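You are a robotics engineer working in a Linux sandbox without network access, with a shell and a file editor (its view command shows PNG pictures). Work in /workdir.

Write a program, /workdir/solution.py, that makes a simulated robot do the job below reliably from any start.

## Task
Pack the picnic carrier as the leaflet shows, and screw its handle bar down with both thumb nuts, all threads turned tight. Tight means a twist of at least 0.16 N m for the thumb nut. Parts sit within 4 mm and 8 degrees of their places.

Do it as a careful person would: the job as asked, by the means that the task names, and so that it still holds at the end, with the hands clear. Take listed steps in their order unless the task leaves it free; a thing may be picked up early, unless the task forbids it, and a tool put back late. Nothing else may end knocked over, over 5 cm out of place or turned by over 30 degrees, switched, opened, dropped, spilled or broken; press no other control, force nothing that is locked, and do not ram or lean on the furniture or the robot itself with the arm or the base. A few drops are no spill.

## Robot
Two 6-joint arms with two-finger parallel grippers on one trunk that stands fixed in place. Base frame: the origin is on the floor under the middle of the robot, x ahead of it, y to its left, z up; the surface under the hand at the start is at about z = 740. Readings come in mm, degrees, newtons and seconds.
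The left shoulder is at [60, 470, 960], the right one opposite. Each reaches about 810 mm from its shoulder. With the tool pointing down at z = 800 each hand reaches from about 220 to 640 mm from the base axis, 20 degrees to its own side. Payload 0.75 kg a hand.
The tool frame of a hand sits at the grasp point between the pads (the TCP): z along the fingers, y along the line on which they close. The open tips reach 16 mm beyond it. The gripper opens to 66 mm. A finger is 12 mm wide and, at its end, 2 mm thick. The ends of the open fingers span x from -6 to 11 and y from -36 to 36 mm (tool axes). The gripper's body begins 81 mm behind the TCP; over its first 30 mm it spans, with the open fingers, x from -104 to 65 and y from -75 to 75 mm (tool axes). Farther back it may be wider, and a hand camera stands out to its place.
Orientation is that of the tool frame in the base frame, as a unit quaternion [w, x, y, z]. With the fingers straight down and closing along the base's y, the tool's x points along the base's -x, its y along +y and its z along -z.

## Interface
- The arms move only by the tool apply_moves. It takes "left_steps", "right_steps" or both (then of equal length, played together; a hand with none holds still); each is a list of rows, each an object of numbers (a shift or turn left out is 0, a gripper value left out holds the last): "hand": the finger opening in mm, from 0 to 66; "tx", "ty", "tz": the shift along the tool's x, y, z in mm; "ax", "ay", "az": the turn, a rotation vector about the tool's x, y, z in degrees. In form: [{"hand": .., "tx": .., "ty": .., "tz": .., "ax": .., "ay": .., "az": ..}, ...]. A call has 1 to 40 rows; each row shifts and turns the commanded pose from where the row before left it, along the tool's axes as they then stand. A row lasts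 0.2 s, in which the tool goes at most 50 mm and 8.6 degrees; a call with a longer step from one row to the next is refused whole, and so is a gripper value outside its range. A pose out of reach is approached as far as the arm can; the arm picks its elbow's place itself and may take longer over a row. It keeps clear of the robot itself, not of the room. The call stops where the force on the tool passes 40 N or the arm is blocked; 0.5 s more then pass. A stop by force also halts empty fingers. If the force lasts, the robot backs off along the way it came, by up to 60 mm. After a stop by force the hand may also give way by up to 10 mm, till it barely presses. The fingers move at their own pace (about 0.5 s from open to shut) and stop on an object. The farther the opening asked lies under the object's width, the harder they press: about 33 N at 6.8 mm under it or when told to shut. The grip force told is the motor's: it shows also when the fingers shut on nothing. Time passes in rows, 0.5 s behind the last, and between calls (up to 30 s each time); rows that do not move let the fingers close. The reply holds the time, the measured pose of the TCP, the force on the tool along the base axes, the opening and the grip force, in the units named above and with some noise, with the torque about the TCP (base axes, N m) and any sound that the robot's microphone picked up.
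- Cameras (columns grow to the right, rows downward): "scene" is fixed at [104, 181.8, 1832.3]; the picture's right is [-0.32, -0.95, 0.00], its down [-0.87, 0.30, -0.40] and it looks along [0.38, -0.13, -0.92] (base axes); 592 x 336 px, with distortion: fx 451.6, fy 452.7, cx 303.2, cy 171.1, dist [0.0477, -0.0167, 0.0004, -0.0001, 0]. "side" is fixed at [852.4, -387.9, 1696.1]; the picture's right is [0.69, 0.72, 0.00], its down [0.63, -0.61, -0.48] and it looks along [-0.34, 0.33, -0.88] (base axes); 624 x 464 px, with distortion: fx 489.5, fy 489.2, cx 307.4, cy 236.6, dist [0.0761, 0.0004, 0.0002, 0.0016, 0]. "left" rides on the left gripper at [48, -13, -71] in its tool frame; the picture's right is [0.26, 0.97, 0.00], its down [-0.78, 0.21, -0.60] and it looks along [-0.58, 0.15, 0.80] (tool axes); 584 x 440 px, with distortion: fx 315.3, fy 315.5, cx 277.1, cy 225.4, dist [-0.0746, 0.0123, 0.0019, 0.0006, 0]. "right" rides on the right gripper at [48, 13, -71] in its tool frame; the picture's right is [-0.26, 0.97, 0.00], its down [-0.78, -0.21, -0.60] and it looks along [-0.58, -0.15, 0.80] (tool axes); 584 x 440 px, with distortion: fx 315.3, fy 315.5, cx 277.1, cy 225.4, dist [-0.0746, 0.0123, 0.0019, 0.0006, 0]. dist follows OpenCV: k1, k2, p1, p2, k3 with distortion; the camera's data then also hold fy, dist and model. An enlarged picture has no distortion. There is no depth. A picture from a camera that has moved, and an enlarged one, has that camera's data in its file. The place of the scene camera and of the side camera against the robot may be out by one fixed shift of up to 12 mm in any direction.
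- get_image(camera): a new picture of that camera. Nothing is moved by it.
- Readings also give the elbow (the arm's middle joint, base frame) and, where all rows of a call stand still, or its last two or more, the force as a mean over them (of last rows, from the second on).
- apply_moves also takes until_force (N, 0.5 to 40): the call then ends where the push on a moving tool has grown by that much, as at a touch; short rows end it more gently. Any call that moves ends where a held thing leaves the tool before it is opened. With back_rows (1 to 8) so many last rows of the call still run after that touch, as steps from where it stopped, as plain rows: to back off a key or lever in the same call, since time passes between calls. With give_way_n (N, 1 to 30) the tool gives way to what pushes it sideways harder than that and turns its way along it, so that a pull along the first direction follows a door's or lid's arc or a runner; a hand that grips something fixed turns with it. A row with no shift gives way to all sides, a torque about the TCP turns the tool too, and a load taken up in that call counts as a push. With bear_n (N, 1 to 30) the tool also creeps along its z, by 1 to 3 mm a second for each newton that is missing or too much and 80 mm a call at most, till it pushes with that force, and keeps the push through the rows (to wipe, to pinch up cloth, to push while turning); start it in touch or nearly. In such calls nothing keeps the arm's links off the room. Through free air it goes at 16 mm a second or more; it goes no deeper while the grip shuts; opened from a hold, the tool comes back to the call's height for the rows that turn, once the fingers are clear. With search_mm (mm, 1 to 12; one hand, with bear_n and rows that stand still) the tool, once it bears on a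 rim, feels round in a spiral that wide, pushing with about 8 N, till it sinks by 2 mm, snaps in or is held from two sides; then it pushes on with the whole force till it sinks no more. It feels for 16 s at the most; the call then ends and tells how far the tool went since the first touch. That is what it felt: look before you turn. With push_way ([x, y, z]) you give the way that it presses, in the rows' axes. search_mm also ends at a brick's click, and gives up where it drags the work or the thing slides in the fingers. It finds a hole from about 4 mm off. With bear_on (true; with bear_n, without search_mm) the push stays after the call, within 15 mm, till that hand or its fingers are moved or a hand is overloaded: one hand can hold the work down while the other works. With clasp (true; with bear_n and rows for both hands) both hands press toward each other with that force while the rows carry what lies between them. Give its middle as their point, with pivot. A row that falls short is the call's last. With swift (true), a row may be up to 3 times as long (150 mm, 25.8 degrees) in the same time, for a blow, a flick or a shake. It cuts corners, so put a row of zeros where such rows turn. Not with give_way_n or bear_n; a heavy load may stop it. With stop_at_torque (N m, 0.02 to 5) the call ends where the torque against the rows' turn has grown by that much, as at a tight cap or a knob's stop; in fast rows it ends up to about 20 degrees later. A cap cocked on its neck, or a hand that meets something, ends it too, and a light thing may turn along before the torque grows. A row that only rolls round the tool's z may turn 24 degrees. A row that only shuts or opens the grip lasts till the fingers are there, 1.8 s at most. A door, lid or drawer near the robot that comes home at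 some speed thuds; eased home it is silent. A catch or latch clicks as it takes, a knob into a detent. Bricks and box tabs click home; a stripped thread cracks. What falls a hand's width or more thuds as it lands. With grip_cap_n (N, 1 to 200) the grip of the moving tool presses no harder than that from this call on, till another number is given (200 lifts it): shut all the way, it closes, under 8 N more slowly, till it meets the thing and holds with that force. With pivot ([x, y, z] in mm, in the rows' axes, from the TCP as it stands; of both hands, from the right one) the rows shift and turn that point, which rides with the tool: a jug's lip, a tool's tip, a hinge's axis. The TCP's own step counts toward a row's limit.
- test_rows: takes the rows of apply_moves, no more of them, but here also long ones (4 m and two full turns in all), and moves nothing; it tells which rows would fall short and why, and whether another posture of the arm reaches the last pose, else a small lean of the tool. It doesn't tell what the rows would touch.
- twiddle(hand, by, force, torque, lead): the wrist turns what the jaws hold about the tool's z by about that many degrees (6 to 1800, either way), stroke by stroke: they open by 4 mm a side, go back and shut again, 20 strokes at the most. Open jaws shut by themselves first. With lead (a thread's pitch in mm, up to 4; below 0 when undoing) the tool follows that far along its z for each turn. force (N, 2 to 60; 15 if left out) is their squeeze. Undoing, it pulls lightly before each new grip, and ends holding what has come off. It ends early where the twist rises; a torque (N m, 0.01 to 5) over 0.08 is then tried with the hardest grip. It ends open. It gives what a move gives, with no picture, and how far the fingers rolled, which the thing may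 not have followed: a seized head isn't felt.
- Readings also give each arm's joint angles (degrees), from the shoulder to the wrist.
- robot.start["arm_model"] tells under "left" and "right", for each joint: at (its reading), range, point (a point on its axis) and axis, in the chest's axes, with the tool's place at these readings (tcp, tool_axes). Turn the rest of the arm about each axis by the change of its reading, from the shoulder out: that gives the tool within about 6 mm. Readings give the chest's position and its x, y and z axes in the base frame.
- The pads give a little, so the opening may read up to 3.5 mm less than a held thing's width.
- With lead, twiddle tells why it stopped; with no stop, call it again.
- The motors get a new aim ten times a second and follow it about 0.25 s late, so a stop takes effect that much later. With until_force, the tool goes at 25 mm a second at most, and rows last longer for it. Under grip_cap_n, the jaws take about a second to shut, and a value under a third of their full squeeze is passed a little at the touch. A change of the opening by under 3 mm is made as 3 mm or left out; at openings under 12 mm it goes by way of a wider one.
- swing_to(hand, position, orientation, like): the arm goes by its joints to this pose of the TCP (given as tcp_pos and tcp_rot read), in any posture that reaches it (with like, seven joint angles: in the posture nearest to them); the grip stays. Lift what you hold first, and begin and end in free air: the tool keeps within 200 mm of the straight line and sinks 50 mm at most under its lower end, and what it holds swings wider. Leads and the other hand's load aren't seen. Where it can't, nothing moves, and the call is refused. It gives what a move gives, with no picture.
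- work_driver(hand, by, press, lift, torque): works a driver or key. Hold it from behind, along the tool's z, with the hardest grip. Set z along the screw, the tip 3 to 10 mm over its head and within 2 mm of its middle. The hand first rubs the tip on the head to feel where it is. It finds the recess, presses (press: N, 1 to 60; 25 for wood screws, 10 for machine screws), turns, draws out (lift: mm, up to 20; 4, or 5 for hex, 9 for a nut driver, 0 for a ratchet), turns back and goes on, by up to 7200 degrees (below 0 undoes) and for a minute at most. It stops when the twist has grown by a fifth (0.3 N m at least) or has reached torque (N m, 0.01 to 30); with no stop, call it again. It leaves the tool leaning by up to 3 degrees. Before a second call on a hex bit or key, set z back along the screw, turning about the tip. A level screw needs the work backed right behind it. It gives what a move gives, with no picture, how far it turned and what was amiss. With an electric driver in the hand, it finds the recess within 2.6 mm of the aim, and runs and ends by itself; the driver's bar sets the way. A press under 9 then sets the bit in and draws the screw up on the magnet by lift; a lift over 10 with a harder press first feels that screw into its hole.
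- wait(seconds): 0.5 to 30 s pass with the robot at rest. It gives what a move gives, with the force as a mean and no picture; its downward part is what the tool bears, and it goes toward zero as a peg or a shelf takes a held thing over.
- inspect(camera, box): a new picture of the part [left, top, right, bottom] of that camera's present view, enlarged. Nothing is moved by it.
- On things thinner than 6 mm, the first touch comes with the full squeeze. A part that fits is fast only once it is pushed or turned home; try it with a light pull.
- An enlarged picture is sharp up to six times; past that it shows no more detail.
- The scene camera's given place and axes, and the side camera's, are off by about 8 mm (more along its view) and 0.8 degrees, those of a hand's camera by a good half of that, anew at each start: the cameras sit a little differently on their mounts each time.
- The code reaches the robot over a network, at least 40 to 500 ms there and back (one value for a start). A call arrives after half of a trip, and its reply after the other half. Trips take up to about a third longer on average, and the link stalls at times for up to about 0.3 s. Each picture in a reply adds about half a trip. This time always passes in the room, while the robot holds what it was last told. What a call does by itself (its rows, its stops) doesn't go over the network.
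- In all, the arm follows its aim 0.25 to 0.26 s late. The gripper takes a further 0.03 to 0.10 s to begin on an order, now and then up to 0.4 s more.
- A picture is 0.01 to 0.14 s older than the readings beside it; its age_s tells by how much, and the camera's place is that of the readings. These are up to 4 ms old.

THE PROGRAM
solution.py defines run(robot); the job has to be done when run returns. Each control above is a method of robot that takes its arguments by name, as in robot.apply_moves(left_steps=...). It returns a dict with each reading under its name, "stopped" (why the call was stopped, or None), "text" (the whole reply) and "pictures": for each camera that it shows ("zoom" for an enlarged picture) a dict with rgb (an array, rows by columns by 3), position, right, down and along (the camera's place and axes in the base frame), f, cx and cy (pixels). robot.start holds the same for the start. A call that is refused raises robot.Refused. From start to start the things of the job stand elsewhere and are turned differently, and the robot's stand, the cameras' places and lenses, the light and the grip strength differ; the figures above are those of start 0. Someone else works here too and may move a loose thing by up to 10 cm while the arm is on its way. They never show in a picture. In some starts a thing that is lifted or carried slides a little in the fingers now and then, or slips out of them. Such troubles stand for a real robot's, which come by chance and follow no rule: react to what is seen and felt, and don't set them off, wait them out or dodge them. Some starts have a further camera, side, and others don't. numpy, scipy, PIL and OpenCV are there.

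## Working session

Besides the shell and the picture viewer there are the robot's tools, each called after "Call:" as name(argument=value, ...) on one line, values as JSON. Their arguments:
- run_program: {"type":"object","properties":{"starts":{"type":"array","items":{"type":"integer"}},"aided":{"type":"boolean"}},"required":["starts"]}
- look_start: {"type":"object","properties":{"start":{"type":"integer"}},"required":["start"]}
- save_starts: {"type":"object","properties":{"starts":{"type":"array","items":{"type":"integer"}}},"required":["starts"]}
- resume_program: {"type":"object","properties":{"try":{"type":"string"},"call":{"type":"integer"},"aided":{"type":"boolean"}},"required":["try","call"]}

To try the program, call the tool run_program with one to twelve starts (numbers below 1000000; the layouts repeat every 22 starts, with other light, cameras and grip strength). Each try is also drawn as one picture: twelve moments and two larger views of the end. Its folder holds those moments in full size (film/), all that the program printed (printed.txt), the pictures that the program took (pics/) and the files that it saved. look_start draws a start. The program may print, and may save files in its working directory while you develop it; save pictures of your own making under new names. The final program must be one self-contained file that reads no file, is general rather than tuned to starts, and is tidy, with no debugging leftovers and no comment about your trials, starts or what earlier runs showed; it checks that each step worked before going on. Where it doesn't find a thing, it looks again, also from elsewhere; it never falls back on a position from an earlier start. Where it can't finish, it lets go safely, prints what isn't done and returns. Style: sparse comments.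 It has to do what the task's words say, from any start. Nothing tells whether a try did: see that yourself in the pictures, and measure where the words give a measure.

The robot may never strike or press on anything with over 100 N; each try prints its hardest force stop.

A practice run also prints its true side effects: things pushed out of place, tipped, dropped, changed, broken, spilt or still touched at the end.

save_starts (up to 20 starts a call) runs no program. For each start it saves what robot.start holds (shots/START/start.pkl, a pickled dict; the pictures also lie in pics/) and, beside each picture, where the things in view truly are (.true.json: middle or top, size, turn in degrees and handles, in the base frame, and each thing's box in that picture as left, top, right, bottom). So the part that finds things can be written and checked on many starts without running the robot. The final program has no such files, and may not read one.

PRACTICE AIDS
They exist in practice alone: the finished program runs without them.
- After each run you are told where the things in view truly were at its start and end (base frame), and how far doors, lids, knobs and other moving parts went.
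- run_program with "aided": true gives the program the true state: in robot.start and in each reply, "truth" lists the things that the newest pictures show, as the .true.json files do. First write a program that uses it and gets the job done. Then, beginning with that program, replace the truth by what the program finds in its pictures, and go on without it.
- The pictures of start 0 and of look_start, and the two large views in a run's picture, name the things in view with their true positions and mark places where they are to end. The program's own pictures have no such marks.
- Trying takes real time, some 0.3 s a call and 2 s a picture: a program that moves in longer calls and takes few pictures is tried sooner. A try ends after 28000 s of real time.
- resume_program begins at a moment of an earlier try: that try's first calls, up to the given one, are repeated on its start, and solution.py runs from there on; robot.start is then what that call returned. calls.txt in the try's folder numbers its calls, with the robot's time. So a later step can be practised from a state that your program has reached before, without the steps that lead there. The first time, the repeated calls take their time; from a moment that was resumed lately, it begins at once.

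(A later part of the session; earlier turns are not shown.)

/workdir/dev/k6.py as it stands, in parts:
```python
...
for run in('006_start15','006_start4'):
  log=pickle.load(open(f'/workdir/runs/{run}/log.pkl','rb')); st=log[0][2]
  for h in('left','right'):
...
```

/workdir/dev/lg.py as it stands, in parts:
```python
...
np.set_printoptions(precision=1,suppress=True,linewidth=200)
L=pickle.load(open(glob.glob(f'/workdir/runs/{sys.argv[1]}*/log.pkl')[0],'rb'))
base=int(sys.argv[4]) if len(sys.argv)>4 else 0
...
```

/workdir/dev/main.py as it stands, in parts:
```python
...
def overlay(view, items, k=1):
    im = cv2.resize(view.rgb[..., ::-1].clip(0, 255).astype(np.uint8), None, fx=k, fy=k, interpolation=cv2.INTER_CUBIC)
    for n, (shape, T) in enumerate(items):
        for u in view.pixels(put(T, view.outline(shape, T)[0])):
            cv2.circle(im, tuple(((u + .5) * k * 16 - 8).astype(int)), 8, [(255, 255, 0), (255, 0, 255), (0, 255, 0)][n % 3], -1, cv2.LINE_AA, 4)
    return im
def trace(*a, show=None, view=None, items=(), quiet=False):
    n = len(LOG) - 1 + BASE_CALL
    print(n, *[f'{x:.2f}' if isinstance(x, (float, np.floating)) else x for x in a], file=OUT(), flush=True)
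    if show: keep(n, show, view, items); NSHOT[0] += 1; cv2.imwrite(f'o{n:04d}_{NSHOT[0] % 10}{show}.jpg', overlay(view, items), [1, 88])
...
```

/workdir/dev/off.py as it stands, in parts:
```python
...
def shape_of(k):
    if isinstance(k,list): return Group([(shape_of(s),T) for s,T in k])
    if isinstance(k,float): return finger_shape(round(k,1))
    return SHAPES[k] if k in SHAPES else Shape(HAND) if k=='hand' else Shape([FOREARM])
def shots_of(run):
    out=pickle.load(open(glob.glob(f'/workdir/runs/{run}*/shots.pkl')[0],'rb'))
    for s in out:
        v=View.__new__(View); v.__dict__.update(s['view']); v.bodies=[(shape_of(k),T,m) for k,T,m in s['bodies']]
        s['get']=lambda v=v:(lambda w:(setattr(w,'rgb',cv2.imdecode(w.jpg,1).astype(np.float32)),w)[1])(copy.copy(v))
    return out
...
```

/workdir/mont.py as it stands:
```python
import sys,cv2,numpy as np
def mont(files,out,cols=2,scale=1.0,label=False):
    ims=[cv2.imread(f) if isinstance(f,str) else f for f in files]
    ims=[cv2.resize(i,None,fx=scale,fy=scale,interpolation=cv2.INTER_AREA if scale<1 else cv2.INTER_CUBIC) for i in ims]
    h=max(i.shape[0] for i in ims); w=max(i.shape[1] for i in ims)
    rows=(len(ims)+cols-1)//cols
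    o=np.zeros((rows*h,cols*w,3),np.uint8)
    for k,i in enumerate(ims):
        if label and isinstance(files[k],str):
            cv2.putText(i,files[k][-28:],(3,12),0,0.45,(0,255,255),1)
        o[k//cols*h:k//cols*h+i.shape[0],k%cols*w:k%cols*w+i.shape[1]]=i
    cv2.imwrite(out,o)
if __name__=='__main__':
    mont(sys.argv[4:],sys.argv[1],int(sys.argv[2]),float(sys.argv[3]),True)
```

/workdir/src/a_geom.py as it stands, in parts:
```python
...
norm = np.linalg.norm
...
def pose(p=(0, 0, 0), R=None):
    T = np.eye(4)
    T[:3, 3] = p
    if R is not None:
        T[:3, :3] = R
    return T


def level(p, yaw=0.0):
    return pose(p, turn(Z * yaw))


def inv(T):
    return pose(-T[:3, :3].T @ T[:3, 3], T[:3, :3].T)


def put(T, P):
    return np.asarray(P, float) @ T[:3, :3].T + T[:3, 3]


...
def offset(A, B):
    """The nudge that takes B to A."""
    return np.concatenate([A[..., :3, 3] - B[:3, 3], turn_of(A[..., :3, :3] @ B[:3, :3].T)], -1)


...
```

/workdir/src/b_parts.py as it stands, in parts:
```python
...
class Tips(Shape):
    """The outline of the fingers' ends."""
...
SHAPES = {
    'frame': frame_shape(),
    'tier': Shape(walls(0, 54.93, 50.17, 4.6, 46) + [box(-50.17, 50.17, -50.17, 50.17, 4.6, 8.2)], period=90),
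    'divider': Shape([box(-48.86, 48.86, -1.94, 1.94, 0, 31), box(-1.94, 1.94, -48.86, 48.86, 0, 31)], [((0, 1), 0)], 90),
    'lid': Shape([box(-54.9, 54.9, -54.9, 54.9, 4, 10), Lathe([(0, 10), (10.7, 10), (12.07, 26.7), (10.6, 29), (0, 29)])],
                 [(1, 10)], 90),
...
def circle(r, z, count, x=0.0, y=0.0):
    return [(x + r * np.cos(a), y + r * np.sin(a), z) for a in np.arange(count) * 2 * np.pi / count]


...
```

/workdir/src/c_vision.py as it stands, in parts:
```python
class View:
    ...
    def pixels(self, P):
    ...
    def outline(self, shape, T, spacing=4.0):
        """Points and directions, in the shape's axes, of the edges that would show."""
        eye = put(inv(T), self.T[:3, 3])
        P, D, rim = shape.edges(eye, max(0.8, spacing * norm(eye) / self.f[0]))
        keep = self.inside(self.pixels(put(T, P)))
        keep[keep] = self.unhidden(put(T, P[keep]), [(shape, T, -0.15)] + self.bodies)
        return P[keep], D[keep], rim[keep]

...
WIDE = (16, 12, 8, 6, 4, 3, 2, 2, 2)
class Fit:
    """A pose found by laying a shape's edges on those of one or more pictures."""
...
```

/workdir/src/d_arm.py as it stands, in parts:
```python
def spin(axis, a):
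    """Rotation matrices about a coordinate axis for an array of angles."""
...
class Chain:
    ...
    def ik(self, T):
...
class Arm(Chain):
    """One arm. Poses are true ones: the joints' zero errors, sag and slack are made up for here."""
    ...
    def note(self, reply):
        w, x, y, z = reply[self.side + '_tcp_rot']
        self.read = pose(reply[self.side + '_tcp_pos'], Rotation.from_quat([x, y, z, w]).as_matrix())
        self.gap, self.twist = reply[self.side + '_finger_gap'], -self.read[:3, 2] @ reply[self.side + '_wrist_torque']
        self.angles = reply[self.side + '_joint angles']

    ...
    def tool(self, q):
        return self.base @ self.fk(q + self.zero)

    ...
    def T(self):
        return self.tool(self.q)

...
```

View /tmp/m.png

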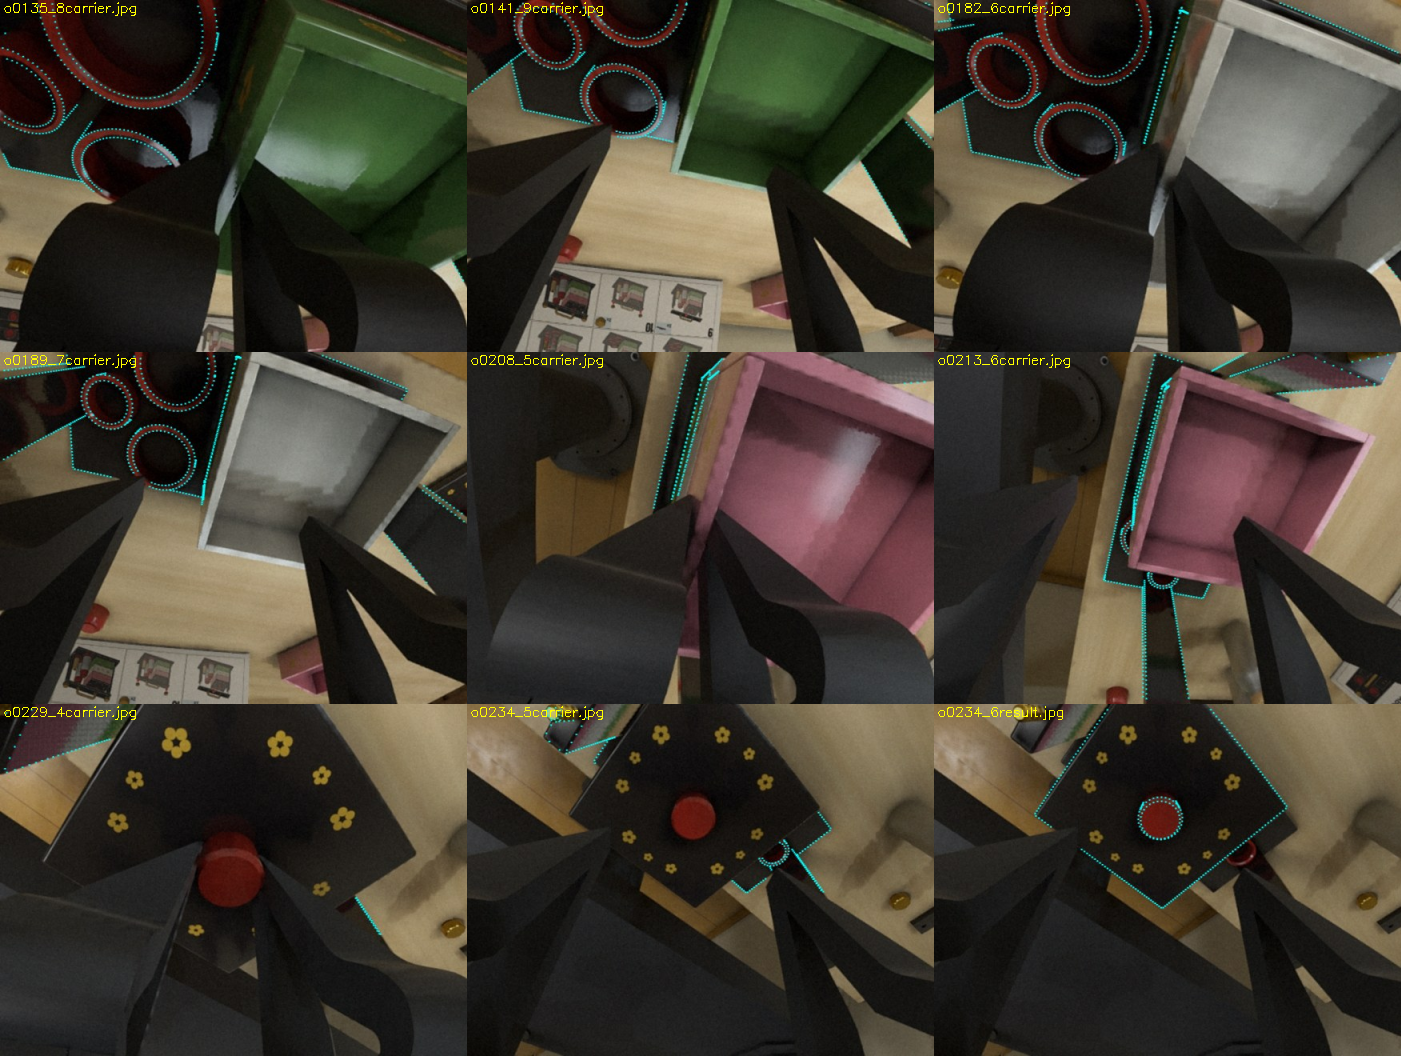

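```bash
cd /workdir; cat > dev/tn.py <<'E'
exec(open('/workdir/dev/off.py').read())
run='/workdir/runs/'+sys.argv[1]
L=pickle.load(open(run+'/log.pkl','rb'))
tr={}
for l in open(run+'/trace.txt'):
    w=l.split()
    if w[0].isdigit() and w[1] in('aligned','grip','stroke','met','turned','RESULT','took','carrier'): tr.setdefault(int(w[0]),[]).append(' '.join(w[1:])[:60])
last=None
for i,(n,k,r) in enumerate(L):
    if not int(sys.argv[2])<=i<=int(sys.argv[3]): continue
    t=r.get('truth'); s=''
    rows=k.get('left_steps') or k.get('right_steps') or []
    side='left' if 'left_steps' in k else 'right'
    what=n[:5]+(f" {len(rows)}r az{sum(x.get('az',0) for x in rows):.0f} h{rows[0].get('hand','')}" if rows else '')
    if t:
        d={x['name']:x for x in t}
        s=' '.join(f"{d[nm]['centre'][0]:.0f},{d[nm]['centre'][1]:.0f},{d[nm]['centre'][2]:.0f}" if nm in d else '-' for nm in('carrier frame','green tier','tier lid','handle bar'))+f" t{d['carrier frame']['tilt']} y{d['carrier frame']['yaw']} "+' '.join(f"{x['centre'][0]:.0f},{x['centre'][1]:.0f},{x['centre'][2]:.0f}" for x in t if x['name']=='thumb nut' and x['centre'][2]>900)
    print(i,f'{what:24s}',f"{s if s!=last else '':75s}",np.round(r.get(side+'_tcp_pos',[]),1) if rows else '',' | '.join(tr.get(i,[])))
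    last=s
E
python3 dev/tn.py 030_start5 560 626
```

```text
560 get_i                    331,-6,836 331,40,778 331,39,895 332,-7,938 t0 y-91.0 329,-125,931 333,113,937  carrier 0.49 493 [ 0.25 -0.82 -0.91 0.06 -0.06 0.42] | RESULT nut 0.39 0.45 [ -0.78 0.62 6.87 0.12 -0.1 -47.48]
561 apply 40r az-199 h38.0                                                                               [331.4 114.3 987.3] 
562 apply 18r az-89 h                                                                                    [330.9 114.4 975.3] 
563 get_i                                                                                                 carrier 0.58 118 [ 0.97 0.6 0.7 -0.03 0.06 0.25]
564 apply 5r az-5 h                                                                                      [331.8 115.5 951.5] 
565 apply 1r az1 h                                                                                       [332.2 115.5 949.5] 
566 apply 2r az0 h0.0        331,-6,836 331,40,778 330,39,895 332,-7,938 t0 y-91.0 329,-125,931 332,113,937 [333.5 116.  948.6] grip [ 1.25 0.47 -0.09] 25.60 up 6.87
567 apply 20r az290 h        331,-6,836 331,40,778 330,39,895 332,-7,938 t0 y-91.0 329,-125,931 332,113,936 [334.3 116.1 947.8] stroke 0.16 25.60 144.58
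568 apply 2r az0 h38.0                                                                                   [333.6 117.6 947.6] 
569 apply 13r az-290 h                                                                                   [333.8 116.7 947. ] 
570 get_i                                                                                                 carrier 0.52 143 [-0.21 -0.01 0.14 0.03 0.03 0.04]
571 apply 1r az-0 h                                                                                      [332.3 115.6 947.7] 
572 apply 2r az0 h0.0                                                                                    [333.5 115.6 947.6] grip [ 1.47 0.16 -0.5 ] 25.60 up 6.07
573 apply 20r az290 h        331,-6,836 331,40,778 330,39,895 332,-7,938 t0 y-91.0 329,-125,931 333,113,935 [334.1 116.3 947. ] stroke 0.12 25.60 144.07
574 apply 2r az0 h38.0                                                                                   [332.5 114.5 947. ] 
575 apply 13r az-290 h                                                                                   [332.4 114.  947.3] 
576 get_i                                                                                                 carrier 0.54 146 [-1.03 0.25 0.02 -0.02 0.01 -0.56]
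577 apply 1r az0 h                                                                                       [331.6 115.  948.3] 
578 apply 1r az-0 h                                                                                      [332.5 115.7 947.8] 
579 apply 2r az0 h0.0                                                                                    [333.7 115.7 947.1] grip [ 1.5 -0.02 -0.15] 25.90 up 5.26
580 apply 20r az290 h        331,-6,836 331,40,778 330,39,895 332,-7,938 t0 y-91.0 329,-125,931 333,113,934 [334.2 116.1 946.4] stroke 0.12 25.90 144.57
581 apply 2r az0 h38.0                                                                                   [334.4 115.8 946.4] 
582 apply 13r az-290 h                                                                                   [334.  115.9 945.9] 
583 get_i                                                                                                 carrier 0.53 150 [-0.42 0.12 0.09 0.01 0.04 -0.09]
584 apply 1r az-0 h                                                                                      [333.2 115.8 946.9] 
585 apply 1r az0 h                                                                                       [332.5 115.3 946.7] 
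586 apply 2r az0 h0.0                                                                                    [333.6 115.9 946.4] grip [ 1.49 0.09 -0.16] 25.60 up 4.46
587 apply 20r az290 h        330,-6,836 330,41,778 328,39,895 331,-7,938 t0 y-90.0 329,-125,931 331,113,934 [332.1 116.6 945.6] stroke 0.13 25.30 144.01
588 apply 2r az0 h38.0                                                                                   [330.9 117.  945.8] 
589 apply 13r az-290 h                                                                                   [331.3 115.6 946.2] 
590 get_i                                                                                                 carrier 0.47 145 [-0.9 0.43 -0.34 -0.02 -0.11 0.4 ]
591 apply 1r az0 h                                                                                       [329.7 116.7 943.4] 
592 apply 1r az0 h                                                                                       [330.  117.2 944.9] 
593 apply 1r az-0 h                                                                                      [329.6 116.  945.7] 
594 apply 2r az0 h0.0        330,-5,836 329,41,778 327,39,896 331,-7,938 t0 y-90.0 329,-125,931 330,113,934 [331.  116.2 946.3] grip [ 0.97 -0.09 0.89] 25.60 up 3.65
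595 apply 20r az290 h        329,-5,836 329,41,778 327,40,896 330,-7,938 t0 y-90.0 329,-124,931 330,114,933 [331.1 116.7 945.6] stroke 0.12 25.60 144.48
596 apply 2r az0 h38.0       329,-5,836 329,41,778 327,40,895 330,-6,938 t0 y-90.0 329,-124,931 329,114,933 [331.3 116.8 946.1] 
597 apply 13r az-290 h                                                                                   [332.4 115.  948.6] 
598 get_i                                                                                                 carrier 0.48 163 [-0.53 0.35 0.49 0.02 0.08 0.27]
599 apply 1r az-0 h                                                                                      [329.6 116.4 945.5] 
600 apply 2r az0 h0.0        329,-5,836 329,41,778 326,40,896 330,-6,938 t0 y-90.0 329,-124,931 329,114,933 [330.1 116.6 945. ] grip [ 0.89 -0.01 -0.11] 25.90 up 2.85
601 apply 20r az290 h        329,-5,836 329,41,778 327,40,895 330,-6,938 t0 y-90.0 329,-124,931 329,114,932 [331.2 117.  944. ] stroke 0.09 25.90 143.79
602 apply 2r az0 h38.0                                                                                   [329.1 116.3 944.1] 
603 apply 13r az-290 h                                                                                   [328.  116.2 942.6] 
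604 get_i                                                                                                 carrier 0.41 128 [ 0.02 0.25 -0.39 -0.01 -0.04 0.1 ]
605 apply 1r az0 h                                                                                       [328.1 116.  942.4] 
606 apply 1r az-0 h                                                                                      [328.7 116.5 945. ] 
607 apply 2r az0 h0.0        329,-5,836 328,42,778 326,40,896 330,-6,938 t0 y-90.0 329,-124,931 329,114,932 [329.5 116.6 946.5] grip [ 0.6 -0.27 2.61] 25.30 up 2.04
608 apply 20r az290 h        328,-5,836 327,42,778 325,40,896 329,-6,938 t0 y-89.0 329,-124,931 327,114,932 [328.3 117.5 946.3] stroke 0.13 25.30 144.62
609 apply 2r az0 h38.0       328,-4,836 327,42,778 325,40,895 329,-6,938 t0 y-89.0 329,-123,931 327,115,931 [328.7 117.1 946.5] 
610 apply 13r az-290 h                                                                                   [329.9 115.9 948.7] 
611 get_i                                                                                                 carrier 0.46 155 [-1.45 0.36 0.43 0.02 0.02 0.55]
612 apply 2r az-0 h                                                                                      [326.9 117.2 944.2] 
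613 apply 2r az0 h0.0        328,-4,836 327,42,778 324,40,895 329,-6,938 t0 y-89.0 329,-123,931 327,115,931 [327.8 116.7 943.8] grip [ 1.41 -0.49 0.25] 25.90 up 1.24
614 apply 20r az290 h                                                                                    [326.  118.3 943.3] met -0.19 25.60 110.08
615 apply 3r az0 h38.0                                                                                   [325.3 118.8 963.9] 
616 swing                                                                                                 
617 apply 5r az-25 h                                                                                     [326.9 117.5 968.4] 
618 get_i                                                                                                 carrier 0.42 298 [ 0.93 0.86 -1.04 -0.13 -0.03 0.04]
619 apply 5r az-0 h                                                                                      [329.3 119.1 940.3] 
620 apply 1r az0 h                                                                                       [329.4 119.7 939.4] 
621 apply 1r az1 h                                                                                       [330.2 118.1 942.2] 
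622 apply 2r az0 h0.0        328,-4,836 327,42,778 325,40,896 329,-6,938 t0 y-89.0 329,-123,931 327,115,931 [330.1 118.5 942.6] grip [0.47 0.16 0.63] 25.90 up 0.93
623 apply 1r az3 h           328,-4,836 327,42,778 325,40,895 329,-6,938 t0 y-89.0 329,-123,931 327,115,931 [330.1 118.4 942.5] 
624 apply 1r az1 h                                                                                       [330.1 118.4 942.5] 
625 apply 1r az-2 h                                                                                      [330.  118.4 942.5] 
626 apply 2r az0 h35.9                                                                                   [330.5 117.4 943.2] 
```

```bash
cd /workdir; cat > dev/tg.py <<'E'
exec(open('/workdir/dev/off.py').read())
def T_of(r,side):
    w,x,y,z=r[side+'_tcp_rot']; return pose(r[side+'_tcp_pos'],Rotation.from_quat([x,y,z,w]).as_matrix())
for run in sorted(glob.glob(f'/workdir/runs/{sys.argv[1]}*')):
    L=pickle.load(open(run+'/log.pkl','rb')); print('==',run[-10:])
    base=int(open(run+'/trace.txt').readline().split()[1]) if open(run+'/trace.txt').readline().startswith('=') else 0
    rows=[]; prev=None
    for l in open(run+'/trace.txt'):
        w=l.split()
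        if len(w)>1 and w[1]=='stroke':
            i=int(w[0])-base; side='left' if 'left_steps' in L[i][1] else 'right'
            Ts=[T_of(L[j][2],side) for j in (i-2,i-1,i,i+1)]
            R=Ts[0][:3,:3]; d=[R.T@(put(b,(0,0,10))-put(a,(0,0,10))) for a,b in zip(Ts,Ts[1:])]
            def fr(j):
                t={x['name']:x for x in L[j][2]['truth']}; return np.array(t['carrier frame']['centre']),np.array(t['tier lid']['centre'])
            a,b=fr(i-2),fr(i+1)
            if prev and i-prev>25: print()
            prev=i
            print(i+base,side[0],'close',d[0],'stroke',d[1],'open',d[2],'frame',(R.T@(b[0]-a[0]))[:2].round(1),'lid-frame',(b[1]-b[0])[:2])
E
python3 dev/tg.py 030
```

```text
== 030_start1
523 r close [0.12 0.25 0.21] stroke [-0.58 -0.65  0.88] open [-0.14  0.04 -0.  ] frame [0. 0.] lid-frame [  0. -48.]
530 r close [ 0.92  1.09 -0.58] stroke [-0.94 -2.5   0.16] open [ 0.45 -0.29 -0.4 ] frame [-0.3  0.9] lid-frame [  0. -47.]
538 r close [-0.15  0.4  -0.19] stroke [-0.47 -1.23  0.68] open [ 0.55 -0.25  0.1 ] frame [0.9 0.3] lid-frame [ -1. -47.]
547 r close [ 0.57  0.34 -0.29] stroke [-1.57 -1.6  -0.03] open [ 0.72 -0.49 -1.  ] frame [-0.9 -0.3] lid-frame [  0. -46.]
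555 r close [-0.05  1.62 -0.28] stroke [-1.5  -1.23  0.67] open [-0.47  1.61 -0.09] frame [-0.3  0.9] lid-frame [  0. -47.]
561 r close [0.06 0.67 0.61] stroke [-1.1  -1.77  1.17] open [-0.99  0.32  0.5 ] frame [0. 0.] lid-frame [  0. -47.]

668 l close [-0.38 -2.1  -0.82] stroke [0.11 1.87 0.34] open [-0.5  -0.13 -0.08] frame [-0.  1.] lid-frame [  1. -46.]
675 l close [-0.92 -1.44  1.18] stroke [0.19 1.09 0.56] open [-0.04  1.04  0.67] frame [-1. -0.] lid-frame [  0. -47.]
682 l close [ 0.2  -1.82  0.05] stroke [0.64 0.95 0.95] open [ 1.23 -1.45 -0.09] frame [0. 0.] lid-frame [  0. -47.]
689 l close [-0.22 -1.26  0.15] stroke [-0.45  4.9   0.44] open [0.82 0.04 0.08] frame [-1.1  2. ] lid-frame [  1. -47.]
695 l close [-0.61 -0.76  0.05] stroke [-0.49  4.13  0.58] open [-1.1  -0.63  0.15] frame [-1.1  2. ] lid-frame [  2. -47.]
703 l close [-0.19 -1.29  0.05] stroke [0.68 0.38 0.97] open [ 0.21 -0.19  0.1 ] frame [0. 0.] lid-frame [  1. -47.]
== 030_start2
717 l close [-0.15 -1.44 -0.33] stroke [-0.5   2.09  0.84] open [ 0.18  0.53 -0.29] frame [-1.2  1.9] lid-frame [-2. 44.]
726 l close [ 0.06 -2.43  0.76] stroke [ 0.17 -0.2   0.6 ] open [ 0.79  1.12 -0.18] frame [0. 0.] lid-frame [-3. 44.]
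733 l close [-0.42 -2.5  -0.26] stroke [-1.51  3.96  0.69] open [ 0.38 -0.39 -0.51] frame [-2.1  0.8] lid-frame [-4. 44.]
742 l close [ 0.53 -2.89 -0.16] stroke [-0.43 -0.54  0.58] open [-0.15  1.61 -0.07] frame [0. 0.] lid-frame [-4. 44.]
750 l close [ 0.46 -2.1   0.16] stroke [0.55 0.54 1.01] open [0.77 0.81 0.02] frame [0. 0.] lid-frame [-4. 44.]
758 l close [-0.74 -3.07  0.93] stroke [0.22 1.78 1.14] open [-1.51  0.39  0.6 ] frame [-0.9 -1.1] lid-frame [-4. 44.]

833 r close [-0.07 -0.54  1.17] stroke [-0.28 -0.39  0.87] open [-0.85  0.64 -0.05] frame [0. 0.] lid-frame [-4. 45.]
840 r close [ 0.06 -0.29 -0.32] stroke [-0.01 -0.41  0.58] open [ 0.77  0.99 -1.94] frame [1.  0.3] lid-frame [-5. 44.]
847 r close [-0.   -1.16 -0.08] stroke [ 0.19 -0.53  0.76] open [0.41 1.17 0.28] frame [-0.3  1. ] lid-frame [-5. 44.]
856 r close [ 0.42 -0.36 -0.53] stroke [-0.19 -0.61  0.56] open [ 0.72 -0.26 -0.63] frame [0. 0.] lid-frame [-4. 44.]
863 r close [-0.06  0.29  0.02] stroke [-2.71 -1.68  0.4 ] open [-0.36  0.24 -0.18] frame [-1.  -0.3] lid-frame [-4. 44.]
869 r close [ 0.12  0.02 -0.1 ] stroke [-2.44 -0.91  0.55] open [ 1.85  2.13 -0.27] frame [-0.3  1. ] lid-frame [-4. 44.]
== 030_start4
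519 r close [-0.87 -0.04  0.17] stroke [0.96 1.91 1.05] open [ 0.53 -0.3   0.01] frame [0. 0.] lid-frame [ 1. 48.]
526 r close [-0.17 -0.08 -0.51] stroke [-1.76  2.34  0.46] open [ 0.79 -0.3  -0.08] frame [-1.6  1.6] lid-frame [ 2. 48.]
533 r close [-0.87 -0.36  0.57] stroke [0.76 1.25 0.73] open [ 0.27 -0.24  0.01] frame [1.  0.3] lid-frame [ 2. 47.]
542 r close [ 0.16 -0.16  0.  ] stroke [1.38 1.41 0.86] open [ 0.3  -0.23  0.11] frame [0. 0.] lid-frame [ 2. 47.]
549 r close [-0.24 -0.52 -0.01] stroke [-2.81  1.32  0.81] open [ 1.05 -1.1  -0.47] frame [-2.2  0.3] lid-frame [ 3. 47.]
557 r close [ 0.08 -0.19 -0.5 ] stroke [-1.95  1.04  0.04] open [ 1.8  -1.4  -1.35] frame [-1.3  0.6] lid-frame [ 3. 47.]

704 l close [-0.46  0.68 -0.06] stroke [-0.39 -0.24  0.52] open [-0.43 -0.62  0.05] frame [0. 0.] lid-frame [ 4. 47.]
712 l close [-0.73  1.37 -0.71] stroke [-0.42  0.33  0.48] open [ 0.12  0.19 -0.12] frame [0. 0.] lid-frame [ 4. 47.]
721 l close [-0.87  2.91 -0.54] stroke [-0.65 -0.14  0.91] open [-0.33 -0.46 -0.17] frame [-1.  0.] lid-frame [ 4. 47.]
729 l close [0.04 0.83 0.04] stroke [-0.07 -0.05  0.71] open [-0.52 -0.51 -0.16] frame [0. 0.] lid-frame [ 5. 47.]
735 l close [0.36 1.67 0.67] stroke [-0.54 -0.45  0.94] open [ 0.82 -0.51  0.04] frame [0. 0.] lid-frame [ 5. 47.]
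744 l close [-0.01  1.44  0.28] stroke [-0.72 -0.61  1.06] open [0.32 0.53 0.06] frame [0. 0.] lid-frame [ 6. 47.]
== 030_start5
436 r close [-0.16  0.16 -0.1 ] stroke [-2.07  0.19  0.79] open [ 0.36  0.55 -0.08] frame [-1.3  0.6] lid-frame [ 0. 46.]
445 r close [0.76 0.97 0.03] stroke [-0.47 -0.26  0.29] open [ 0.36  0.24 -0.19] frame [1.  0.3] lid-frame [-1. 45.]
454 r close [-0.48 -0.15 -0.01] stroke [-1.75 -0.24  0.98] open [ 0.15 -0.42 -0.01] frame [-1.3  0.6] lid-frame [ 0. 46.]
462 r close [ 0.06 -0.41 -0.51] stroke [-0.41 -0.17  0.79] open [ 0.33  0.45 -0.49] frame [0. 0.] lid-frame [ 0. 44.]
470 r close [ 0.15 -0.05 -0.3 ] stroke [-0.16 -0.18  0.3 ] open [ 0.2   0.4  -0.19] frame [-0.3  1. ] lid-frame [ 0. 45.]
477 r close [-0.28 -0.29 -0.61] stroke [-1.36  0.29  0.6 ] open [ 0.08 -0.3  -0.01] frame [-1.  -0.3] lid-frame [ 0. 45.]

567 l close [-0.4  -1.33  0.87] stroke [-0.05 -0.83  0.78] open [-1.6   0.64  0.23] frame [0. 0.] lid-frame [-1. 45.]
573 l close [ 0.07 -1.23  0.06] stroke [-0.67 -0.67  0.59] open [1.75 1.72 0.02] frame [0. 0.] lid-frame [-1. 45.]
580 l close [ 0.08 -1.21  0.67] stroke [-0.37 -0.51  0.69] open [ 0.31 -0.18 -0.01] frame [0. 0.] lid-frame [-1. 45.]
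587 l close [-0.53 -1.2   0.27] stroke [-0.8   1.45  0.85] open [-0.48  1.22 -0.16] frame [-0.1  1. ] lid-frame [-2. 45.]
595 l close [-0.09 -1.4  -0.64] stroke [-0.52 -0.16  0.7 ] open [-0.08 -0.19 -0.5 ] frame [-1.1  0.9] lid-frame [-2. 45.]
601 l close [-0.21 -0.57  0.49] stroke [-0.33 -1.15  0.97] open [ 0.6   2.18 -0.05] frame [0. 0.] lid-frame [-2. 45.]
608 l close [-0.05 -0.79 -1.52] stroke [-0.99  1.19  0.24] open [ 0.44 -0.39 -0.21] frame [-1.  1.] lid-frame [-3. 44.]
== 030_start6
485 r close [0.06 0.56 0.07] stroke [0.25 0.9  0.64] open [-0.98 -1.15  0.21] frame [0. 0.] lid-frame [ 1. 45.]
494 r close [ 0.26  1.17 -0.07] stroke [1.21 1.35 0.87] open [ 0.26 -0.02  0.49] frame [0. 0.] lid-frame [ 1. 45.]
501 r close [0.1  0.04 0.09] stroke [0.75 0.65 0.93] open [-0.78 -1.7   0.43] frame [0. 0.] lid-frame [ 1. 45.]
508 r close [-0.19  0.25 -0.11] stroke [-1.44  1.82  0.56] open [ 0.11 -0.09 -0.1 ] frame [-1.6  1.6] lid-frame [ 2. 45.]
514 r close [-0.01  1.18  1.44] stroke [0.62 1.19 0.81] open [-0.46 -0.91  0.17] frame [0. 0.] lid-frame [ 1. 45.]
523 r close [ 0.06 -0.19  0.01] stroke [0.85 1.11 0.7 ] open [ 0.72 -2.47  0.1 ] frame [0. 0.] lid-frame [ 1. 45.]

624 l close [-0.01  0.1  -0.  ] stroke [-0.84 -0.48  0.7 ] open [ 0.2   0.02 -0.1 ] frame [0. 0.] lid-frame [ 3. 44.]
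631 l close [ 0.01  0.38 -0.11] stroke [-1.    0.03  0.79] open [-0.82  0.03 -0.41] frame [0. 0.] lid-frame [ 2. 45.]
640 l close [ 0.47  0.64 -0.61] stroke [-1.64 -0.43  0.18] open [ 1.36  1.01 -0.31] frame [-0.1  1. ] lid-frame [ 2. 45.]
649 l close [ 0.9  -0.39 -1.48] stroke [-1.52  0.39  0.78] open [-0.37 -0.56 -0.09] frame [-1.1  0.9] lid-frame [ 2. 45.]
656 l close [0.22 1.21 0.37] stroke [-1.05 -3.85  1.  ] open [ 0.32  1.92 -0.05] frame [ 0.1 -1. ] lid-frame [ 3. 45.]
663 l close [-0.05  0.5  -0.02] stroke [-1.66 -0.61  0.7 ] open [-0.32 -0.02 -0.2 ] frame [0. 0.] lid-frame [ 3. 45.]
== 030_start7
525 r close [0.78 1.6  0.31] stroke [1.85 1.24 0.6 ] open [-0.2  -0.93 -0.15] frame [0. 0.] lid-frame [  0. -49.]
532 r close [1.07 2.61 0.95] stroke [0.29 0.46 0.98] open [0.23 0.39 0.18] frame [-1.  -0.2] lid-frame [  0. -48.]
539 r close [ 1.81  1.97 -0.83] stroke [-2.62 -0.5   0.06] open [ 0.18 -1.98 -0.4 ] frame [-4.4  1. ] lid-frame [ -2. -47.]
548 r close [ 0.92  2.09 -0.13] stroke [-0.09 -1.31 -0.03] open [-0.46  0.08 -0.2 ] frame [1.  0.2] lid-frame [  0. -47.]
556 r close [ 1.47  2.38 -0.74] stroke [ 0.07  1.81 -0.09] open [ 0.98 -0.97 -0.27] frame [-1.2  0.7] lid-frame [  0. -46.]
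563 r close [0.15 2.2  0.69] stroke [-0.11  0.53  1.28] open [-0.25 -1.73  0.19] frame [0. 0.] lid-frame [  0. -45.]

679 l close [-0.08 -0.41 -1.09] stroke [ 0.1   0.48 -0.11] open [ 1.82 -1.17 -2.39] frame [ 0. -1.] lid-frame [ -1. -45.]
686 l close [ 0.01 -0.4   0.01] stroke [-0.31 -0.71  1.01] open [ 0.23 -0.19  0.  ] frame [0. 0.] lid-frame [ -1. -45.]
695 l close [-0.69  0.16 -0.4 ] stroke [ 0.02  0.92 -0.02] open [-1.36 -0.05 -0.09] frame [0. 0.] lid-frame [  0. -45.]
702 l close [ 0.22 -0.52 -0.29] stroke [-0.11 -0.96  1.22] open [ 0. -0.  0.] frame [0. 0.] lid-frame [ -1. -45.]
708 l close [-0.19  0.   -0.3 ] stroke [ 0.37  1.75 -0.24] open [-1.78 -0.33 -0.09] frame [-1. -0.] lid-frame [  0. -46.]
714 l close [-0.2  -1.13  0.12] stroke [-0.02 -0.07  0.6 ] open [ 0. -0.  0.] frame [0. 0.] lid-frame [  1. -45.]
```

```bash
cd /workdir; cat > dev/tv.py <<'E'
exec(open('/workdir/dev/off.py').read())
ims=[]
for run,n in (('030_start2',736),('030_start2',745),('030_start7',542),('030_start4',715)):
    S=shots_of(run); s=min((s for s in S if s['show']=='carrier'),key=lambda s:abs(s['n']-n)); v=s['get']()
    items=[(shape_of(k),T) for k,T in s['items']]+[(Tips(v.gap),v.tool)]
    v2=copy.copy(v); v2.bodies=[]
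    v.rgb=255*(v.rgb/255)**0.6
    im=overlay(v,items[:1],2)
    for u in v2.pixels(put(v.tool,v2.outline(Tips(v.gap),v.tool)[0])): cv2.circle(im,tuple(((u+.5)*2).astype(int)),1,(255,0,255),-1)
    print(run,s['n'],v.gap); ims.append(im[100:800,150:1000])
mont(ims,'/tmp/m.png',2,0.9)
E
python3 dev/tv.py
```

```text
030_start2 736 38.0
030_start2 745 38.4
030_start7 542 37.4
030_start4 715 38.2
```

View /tmp/m.png

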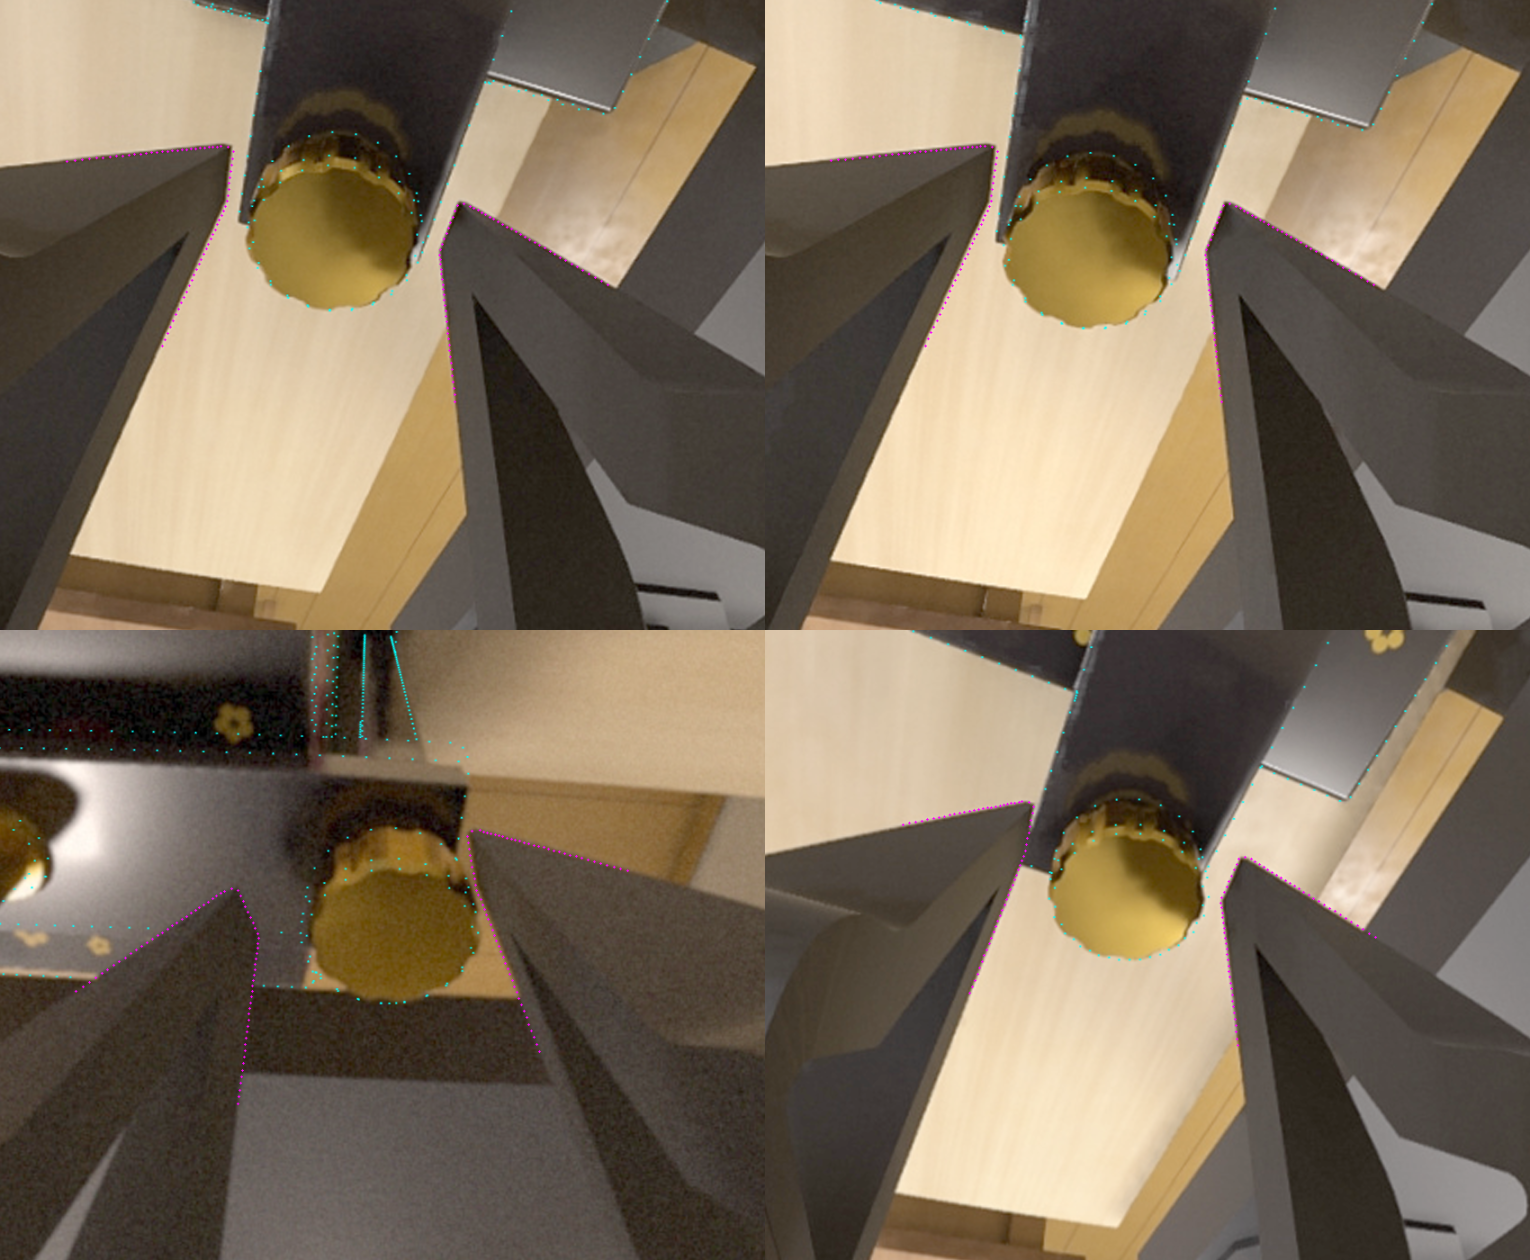

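```bash
cd /workdir; cat > dev/tw.py <<'E'
exec(open('/workdir/dev/off.py').read())
def T_of(r,side):
    w,x,y,z=r[side+'_tcp_rot']; return pose(r[side+'_tcp_pos'],Rotation.from_quat([x,y,z,w]).as_matrix())
for run in sys.argv[1:]:
    L=pickle.load(open(f'/workdir/runs/{run}/log.pkl','rb')); S=shots_of(run); print('==',run)
    st=pickle.load(open(sorted(glob.glob(f'/workdir/runs/{run}/cp*.pkl'))[-1],'rb'))
    arms={}
    for d in st['arms']:
        a=Arm.__new__(Arm); a.__dict__.update(d); arms[d['side']]=a
    for l in open(f'/workdir/runs/{run}/trace.txt'):
        w=l.split()
        if len(w)>1 and w[1]=='stroke':
            i=int(w[0]); side='left' if 'left_steps' in L[i][1] else 'right'; a=arms[side]
            s=max((s for s in S if s['show']=='carrier' and s['n']<i),key=lambda s:s['n']); v=s['get']()
            nut=min((t for t in s['things'] if t[0]=='nut'),key=lambda t:norm(t[1][:3,3]-v.tool[:3,3]))
            F=s['items'][0][1]; N=F@nut[2]
            v.bodies=v.bodies[:1]
            fit=Fit([(v,SHAPES['nut'])],N,np.array([2,2,2,.3,.3,1]),None,WIDE[2:])
            pre,post=[a.tool(a.ik(T_of(L[j][2],side))) for j in (i-2,i-1)]
            c=lambda T,M:put(inv(T),put(M,(0,0,9.5)))
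            print(i,side[0],'model-pre',c(pre,N),'fit-pre',c(pre,fit.T),'fit-post',c(post,fit.T),f'{fit.score:.2f}', 'tilt',offset(pre,level((0,0,0),0)@pose(R=spin(1,180.0)))[3:5]*0, a.ik(T_of(L[i-2][2],side)).round())
E
python3 dev/tw.py 030_start2 030_start7 030_start4
```

```text
== 030_start2
717 l model-pre [0.84 0.37 8.51] fit-pre [-0.16  0.23  8.9 ] fit-post [0.07 1.66 9.2 ] 0.52 tilt [-0. -0.] [ -50.   33.   70.   -1.   77. -145.]
726 l model-pre [ 0.5  -0.06 11.28] fit-pre [-0.54 -0.41 12.12] fit-post [-0.48  2.   11.32] 0.49 tilt [-0. -0.] [ -51.   32.   71.   -1.   77. -145.]
733 l model-pre [0.89 0.2  9.56] fit-pre [-0.02 -0.23 10.49] fit-post [ 0.51  2.24 10.71] 0.51 tilt [ 0. -0.] [ -51.   33.   70.   -1.   77. -145.]
742 l model-pre [-0.18 -0.49  9.13] fit-pre [-0.9  -0.88  9.9 ] fit-post [-1.27  2.04 10.02] 0.49 tilt [-0.  0.] [ -51.   32.   72.   -1.   76. -145.]
750 l model-pre [1.17 0.18 8.66] fit-pre [ 0.36 -0.17  9.62] fit-post [0.   1.94 9.44] 0.50 tilt [ 0. -0.] [ -51.   32.   72.   -1.   77. -145.]
758 l model-pre [ 1.2  -0.39 10.  ] fit-pre [ 0.46 -0.81 10.85] fit-post [1.37 2.18 9.87] 0.50 tilt [0. 0.] [ -51.   32.   72.   -1.   76. -145.]
833 r model-pre [ 0.6  -0.39  9.67] fit-pre [ 0.44 -0.5   9.99] fit-post [ 0.53 -0.06  8.82] 0.56 tilt [-0.  0.] [  50.   34.   69.   -3.   80. -145.]
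840 r model-pre [ 0.51  0.35 10.36] fit-pre [ 0.13 -0.21 10.37] fit-post [ 0.07  0.1  10.7 ] 0.55 tilt [-0. -0.] [  50.   34.   68.   -3.   80. -145.]
847 r model-pre [ 0.5  -0.65  9.07] fit-pre [ 0.04 -1.15  9.12] fit-post [0.11 0.02 9.15] 0.59 tilt [-0. -0.] [  50.   34.   69.   -3.   79. -145.]
856 r model-pre [ 1.4  -0.31  8.99] fit-pre [ 0.9  -0.65  8.52] fit-post [ 0.51 -0.23  9.02] 0.55 tilt [-0. -0.] [  50.   34.   69.   -3.   79. -145.]
863 r model-pre [ 0.35  0.38 11.33] fit-pre [-0.42  0.01 11.36] fit-post [-0.37 -0.29 11.36] 0.54 tilt [0. 0.] [  50.   34.   69.   -3.   79. -145.]
869 r model-pre [ 0.03  0.35 10.45] fit-pre [-0.4  -0.32 10.63] fit-post [-0.53 -0.33 10.75] 0.58 tilt [0. 0.] [  50.   34.   69.   -3.   79. -145.]
== 030_start7
525 r model-pre [3.75 0.21 7.98] fit-pre [4.07 1.02 8.89] fit-post [ 3.38 -0.62  8.56] 0.39 tilt [-0. -0.] [  50.   27.   79.    3.   73. -145.]
532 r model-pre [0.58 0.58 9.95] fit-pre [ 1.17  1.49 10.32] fit-post [ 0.34 -1.15  9.23] 0.16 tilt [0. 0.] [  50.   27.   79.    3.   73. -145.]
539 r model-pre [0.76 0.15 9.78] fit-pre [1.4  1.05 9.76] fit-post [-0.27 -1.06 10.5 ] 0.18 tilt [-0. -0.] [  50.   28.   78.    3.   73. -145.]
548 r model-pre [-0.19  0.45 11.42] fit-pre [-0.74  1.03 12.19] fit-post [-1.49 -1.12 12.22] 0.41 tilt [0. 0.] [  50.   27.   79.    3.   72. -145.]
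556 r model-pre [ 1.03 -0.28  8.92] fit-pre [1.49 0.33 9.51] fit-post [ 0.23 -2.18 10.12] 0.16 tilt [-0. -0.] [  50.   27.   79.    3.   72. -145.]
563 r model-pre [0.5  0.2  8.44] fit-pre [1.14 1.57 9.01] fit-post [ 1.14 -0.62  8.24] 0.45 tilt [-0. -0.] [  50.   28.   79.    3.   72. -145.]
679 l model-pre [ 0.81  0.13 10.34] fit-pre [ 0.54  0.21 10.72] fit-post [ 0.6   0.59 11.83] 0.55 tilt [0. 0.] [ -54.   34.   68.    1.   78. -145.]
686 l model-pre [0.71 0.02 9.94] fit-pre [ 0.38 -0.03 10.5 ] fit-post [ 0.37  0.37 10.51] 0.58 tilt [0. 0.] [ -53.   34.   68.    1.   77. -145.]
695 l model-pre [-0.44  0.67  9.99] fit-pre [-0.63  0.71 10.25] fit-post [ 0.06  0.53 10.65] 0.56 tilt [-0. -0.] [ -54.   34.   68.    1.   77. -145.]
702 l model-pre [ 0.76 -0.61 10.72] fit-pre [ 0.61 -0.54 10.99] fit-post [ 0.39 -0.02 11.29] 0.56 tilt [-0. -0.] [ -54.   34.   69.    1.   77. -145.]
708 l model-pre [0.18 0.08 9.09] fit-pre [0.03 0.13 9.35] fit-post [0.21 0.12 9.66] 0.57 tilt [-0.  0.] [ -54.   34.   69.    1.   76. -145.]
714 l model-pre [ 1.03 -0.03 10.46] fit-pre [ 0.33 -0.18 11.39] fit-post [ 0.56  0.95 11.28] 0.54 tilt [0. 0.] [ -53.   34.   68.    1.   77. -145.]
== 030_start4
519 r model-pre [0.28 0.05 9.33] fit-pre [ 0.06 -0.12  9.18] fit-post [ 0.93 -0.07  9.  ] 0.44 tilt [0. 0.] [  52.   31.   74.   -2.   74. -145.]
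526 r model-pre [ 0.31  0.4  10.96] fit-pre [ 0.28  0.07 10.66] fit-post [ 0.46  0.16 11.17] 0.42 tilt [0. 0.] [  52.   30.   74.   -1.   74. -145.]
533 r model-pre [ 0.06 -0.47  9.31] fit-pre [-0.33 -0.29  9.2 ] fit-post [0.52 0.06 8.61] 0.45 tilt [0. 0.] [  52.   30.   75.   -1.   73. -145.]
542 r model-pre [ 0.69  0.02 10.74] fit-pre [ 0.55 -0.4  10.36] fit-post [ 0.39 -0.24 10.36] 0.46 tilt [0. 0.] [  53.   30.   76.   -2.   73. -145.]
549 r model-pre [ 0.19 -0.47 10.6 ] fit-pre [ 0.15 -0.78 10.29] fit-post [ 0.38 -0.27 10.28] 0.47 tilt [0. 0.] [  52.   30.   76.   -1.   73. -145.]
557 r model-pre [ 0.75  0.09 11.25] fit-pre [ 0.89 -0.17 11.  ] fit-post [ 0.82  0.02 11.5 ] 0.46 tilt [0. 0.] [  53.   29.   77.   -1.   73. -145.]
704 l model-pre [ 0.21 -0.82 10.49] fit-pre [-0.2  -0.93 11.24] fit-post [ 0.29 -1.57 11.23] 0.54 tilt [-0.  0.] [ -54.   32.   72.    4.   74. -145.]
712 l model-pre [ 0.12 -0.06  9.72] fit-pre [-0.88 -0.03 10.78] fit-post [-0.08 -1.45 11.4 ] 0.50 tilt [-0.  0.] [ -54.   32.   72.    4.   74. -145.]
721 l model-pre [-0.62  1.2  10.58] fit-pre [-1.4   1.09 11.38] fit-post [-0.39 -1.87 11.75] 0.46 tilt [-0.  0.] [ -54.   32.   72.    4.   73. -145.]
729 l model-pre [ 1.42 -0.03  9.73] fit-pre [ 0.57  0.03 10.64] fit-post [ 0.54 -0.8  10.59] 0.48 tilt [ 0. -0.] [ -54.   32.   72.    4.   74. -145.]
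735 l model-pre [ 0.68  0.56 10.11] fit-pre [-0.19  0.66 10.87] fit-post [-0.43 -0.97 10.08] 0.45 tilt [-0.  0.] [ -54.   32.   72.    4.   73. -145.]
744 l model-pre [0.31 0.14 9.2 ] fit-pre [-0.57  0.29 10.03] fit-post [-0.49 -1.12  9.65] 0.46 tilt [-0. -0.] [ -54.   32.   72.    4.   73. -145.]
```

```bash
cd /workdir; cat > dev/tx.py <<'E'
exec(open('/workdir/dev/off.py').read())
def T_of(r,side):
    w,x,y,z=r[side+'_tcp_rot']; return pose(r[side+'_tcp_pos'],Rotation.from_quat([x,y,z,w]).as_matrix())
def cam(p):
    u,_,v=np.linalg.svd(np.c_[p['right'],p['down'],p['along']]); return pose(p['position'],u@v)
for run in sys.argv[1:]:
    L=pickle.load(open(f'/workdir/runs/{run}/log.pkl','rb'))
    for side in('left','right'):
        E0=inv(T_of(L[0][2],side))@cam(L[0][2]['pictures'][side]); D=[]
        for i,(n,k,r) in enumerate(L):
            if n=='get_image' and k['camera']==side and side+'_tcp_pos' in L[i-1][2]:
                D.append(offset(inv(T_of(L[i-1][2],side))@cam(r['pictures'][side])@inv(E0),np.eye(4)))
        D=np.array(D); print(run,side,len(D),'median',np.median(D,0),'std',D.std(0),'E0',E0[:3,3])
print([k for k in L[i][2]], L[0][2]['pictures']['left']['position'],L[0][2]['pictures']['left']['right'])
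E
python3 dev/tx.py 030_start2 030_start7 030_start4
```

```text
030_start2 left 85 median [-1.08  0.41 -0.07 -0.01  0.02  0.02] std [0.98 1.14 0.37 0.09 0.07 0.11] E0 [ 49.51 -13.62 -70.67]
030_start2 right 72 median [ 0.67 -0.19  0.22 -0.04 -0.02  0.01] std [0.5  0.54 0.28 0.07 0.08 0.12] E0 [ 47.34  12.93 -71.  ]
030_start7 left 67 median [-0.46  1.07  0.06  0.03  0.05  0.08] std [0.76 0.68 0.29 0.09 0.06 0.09] E0 [ 48.31 -13.91 -70.79]
030_start7 right 66 median [ 0.25 -0.74  0.13  0.05  0.12 -0.05] std [0.45 0.38 0.31 0.07 0.07 0.1 ] E0 [ 47.67  13.26 -70.84]
030_start4 left 55 median [ 0.47 -0.55  0.07 -0.09  0.04  0.08] std [0.84 0.8  0.34 0.1  0.08 0.12] E0 [ 47.19 -11.85 -70.79]
030_start4 right 87 median [-0.48  0.25  0.19  0.06  0.06  0.01] std [0.36 0.31 0.32 0.11 0.08 0.09] E0 [ 48.63  12.56 -70.93]
['stopped', 'text', 'time', 'left_tcp_pos', 'left_tcp_rot', 'left_ft_force', 'left_wrist_torque', 'left_finger_gap', 'left_finger_force', 'left_joint angles', 'left_elbow', 'right_tcp_pos', 'right_tcp_rot', 'right_ft_force', 'right_wrist_torque', 'right_finger_gap', 'right_finger_force', 'right_joint angles', 'right_elbow', "left joints allow a turn about the tool's z of", 'chest position', 'chest axes', 'truth', 'pictures'] [ 301.3   43.4 1043.4] [-0.25  0.97  0.02]
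```

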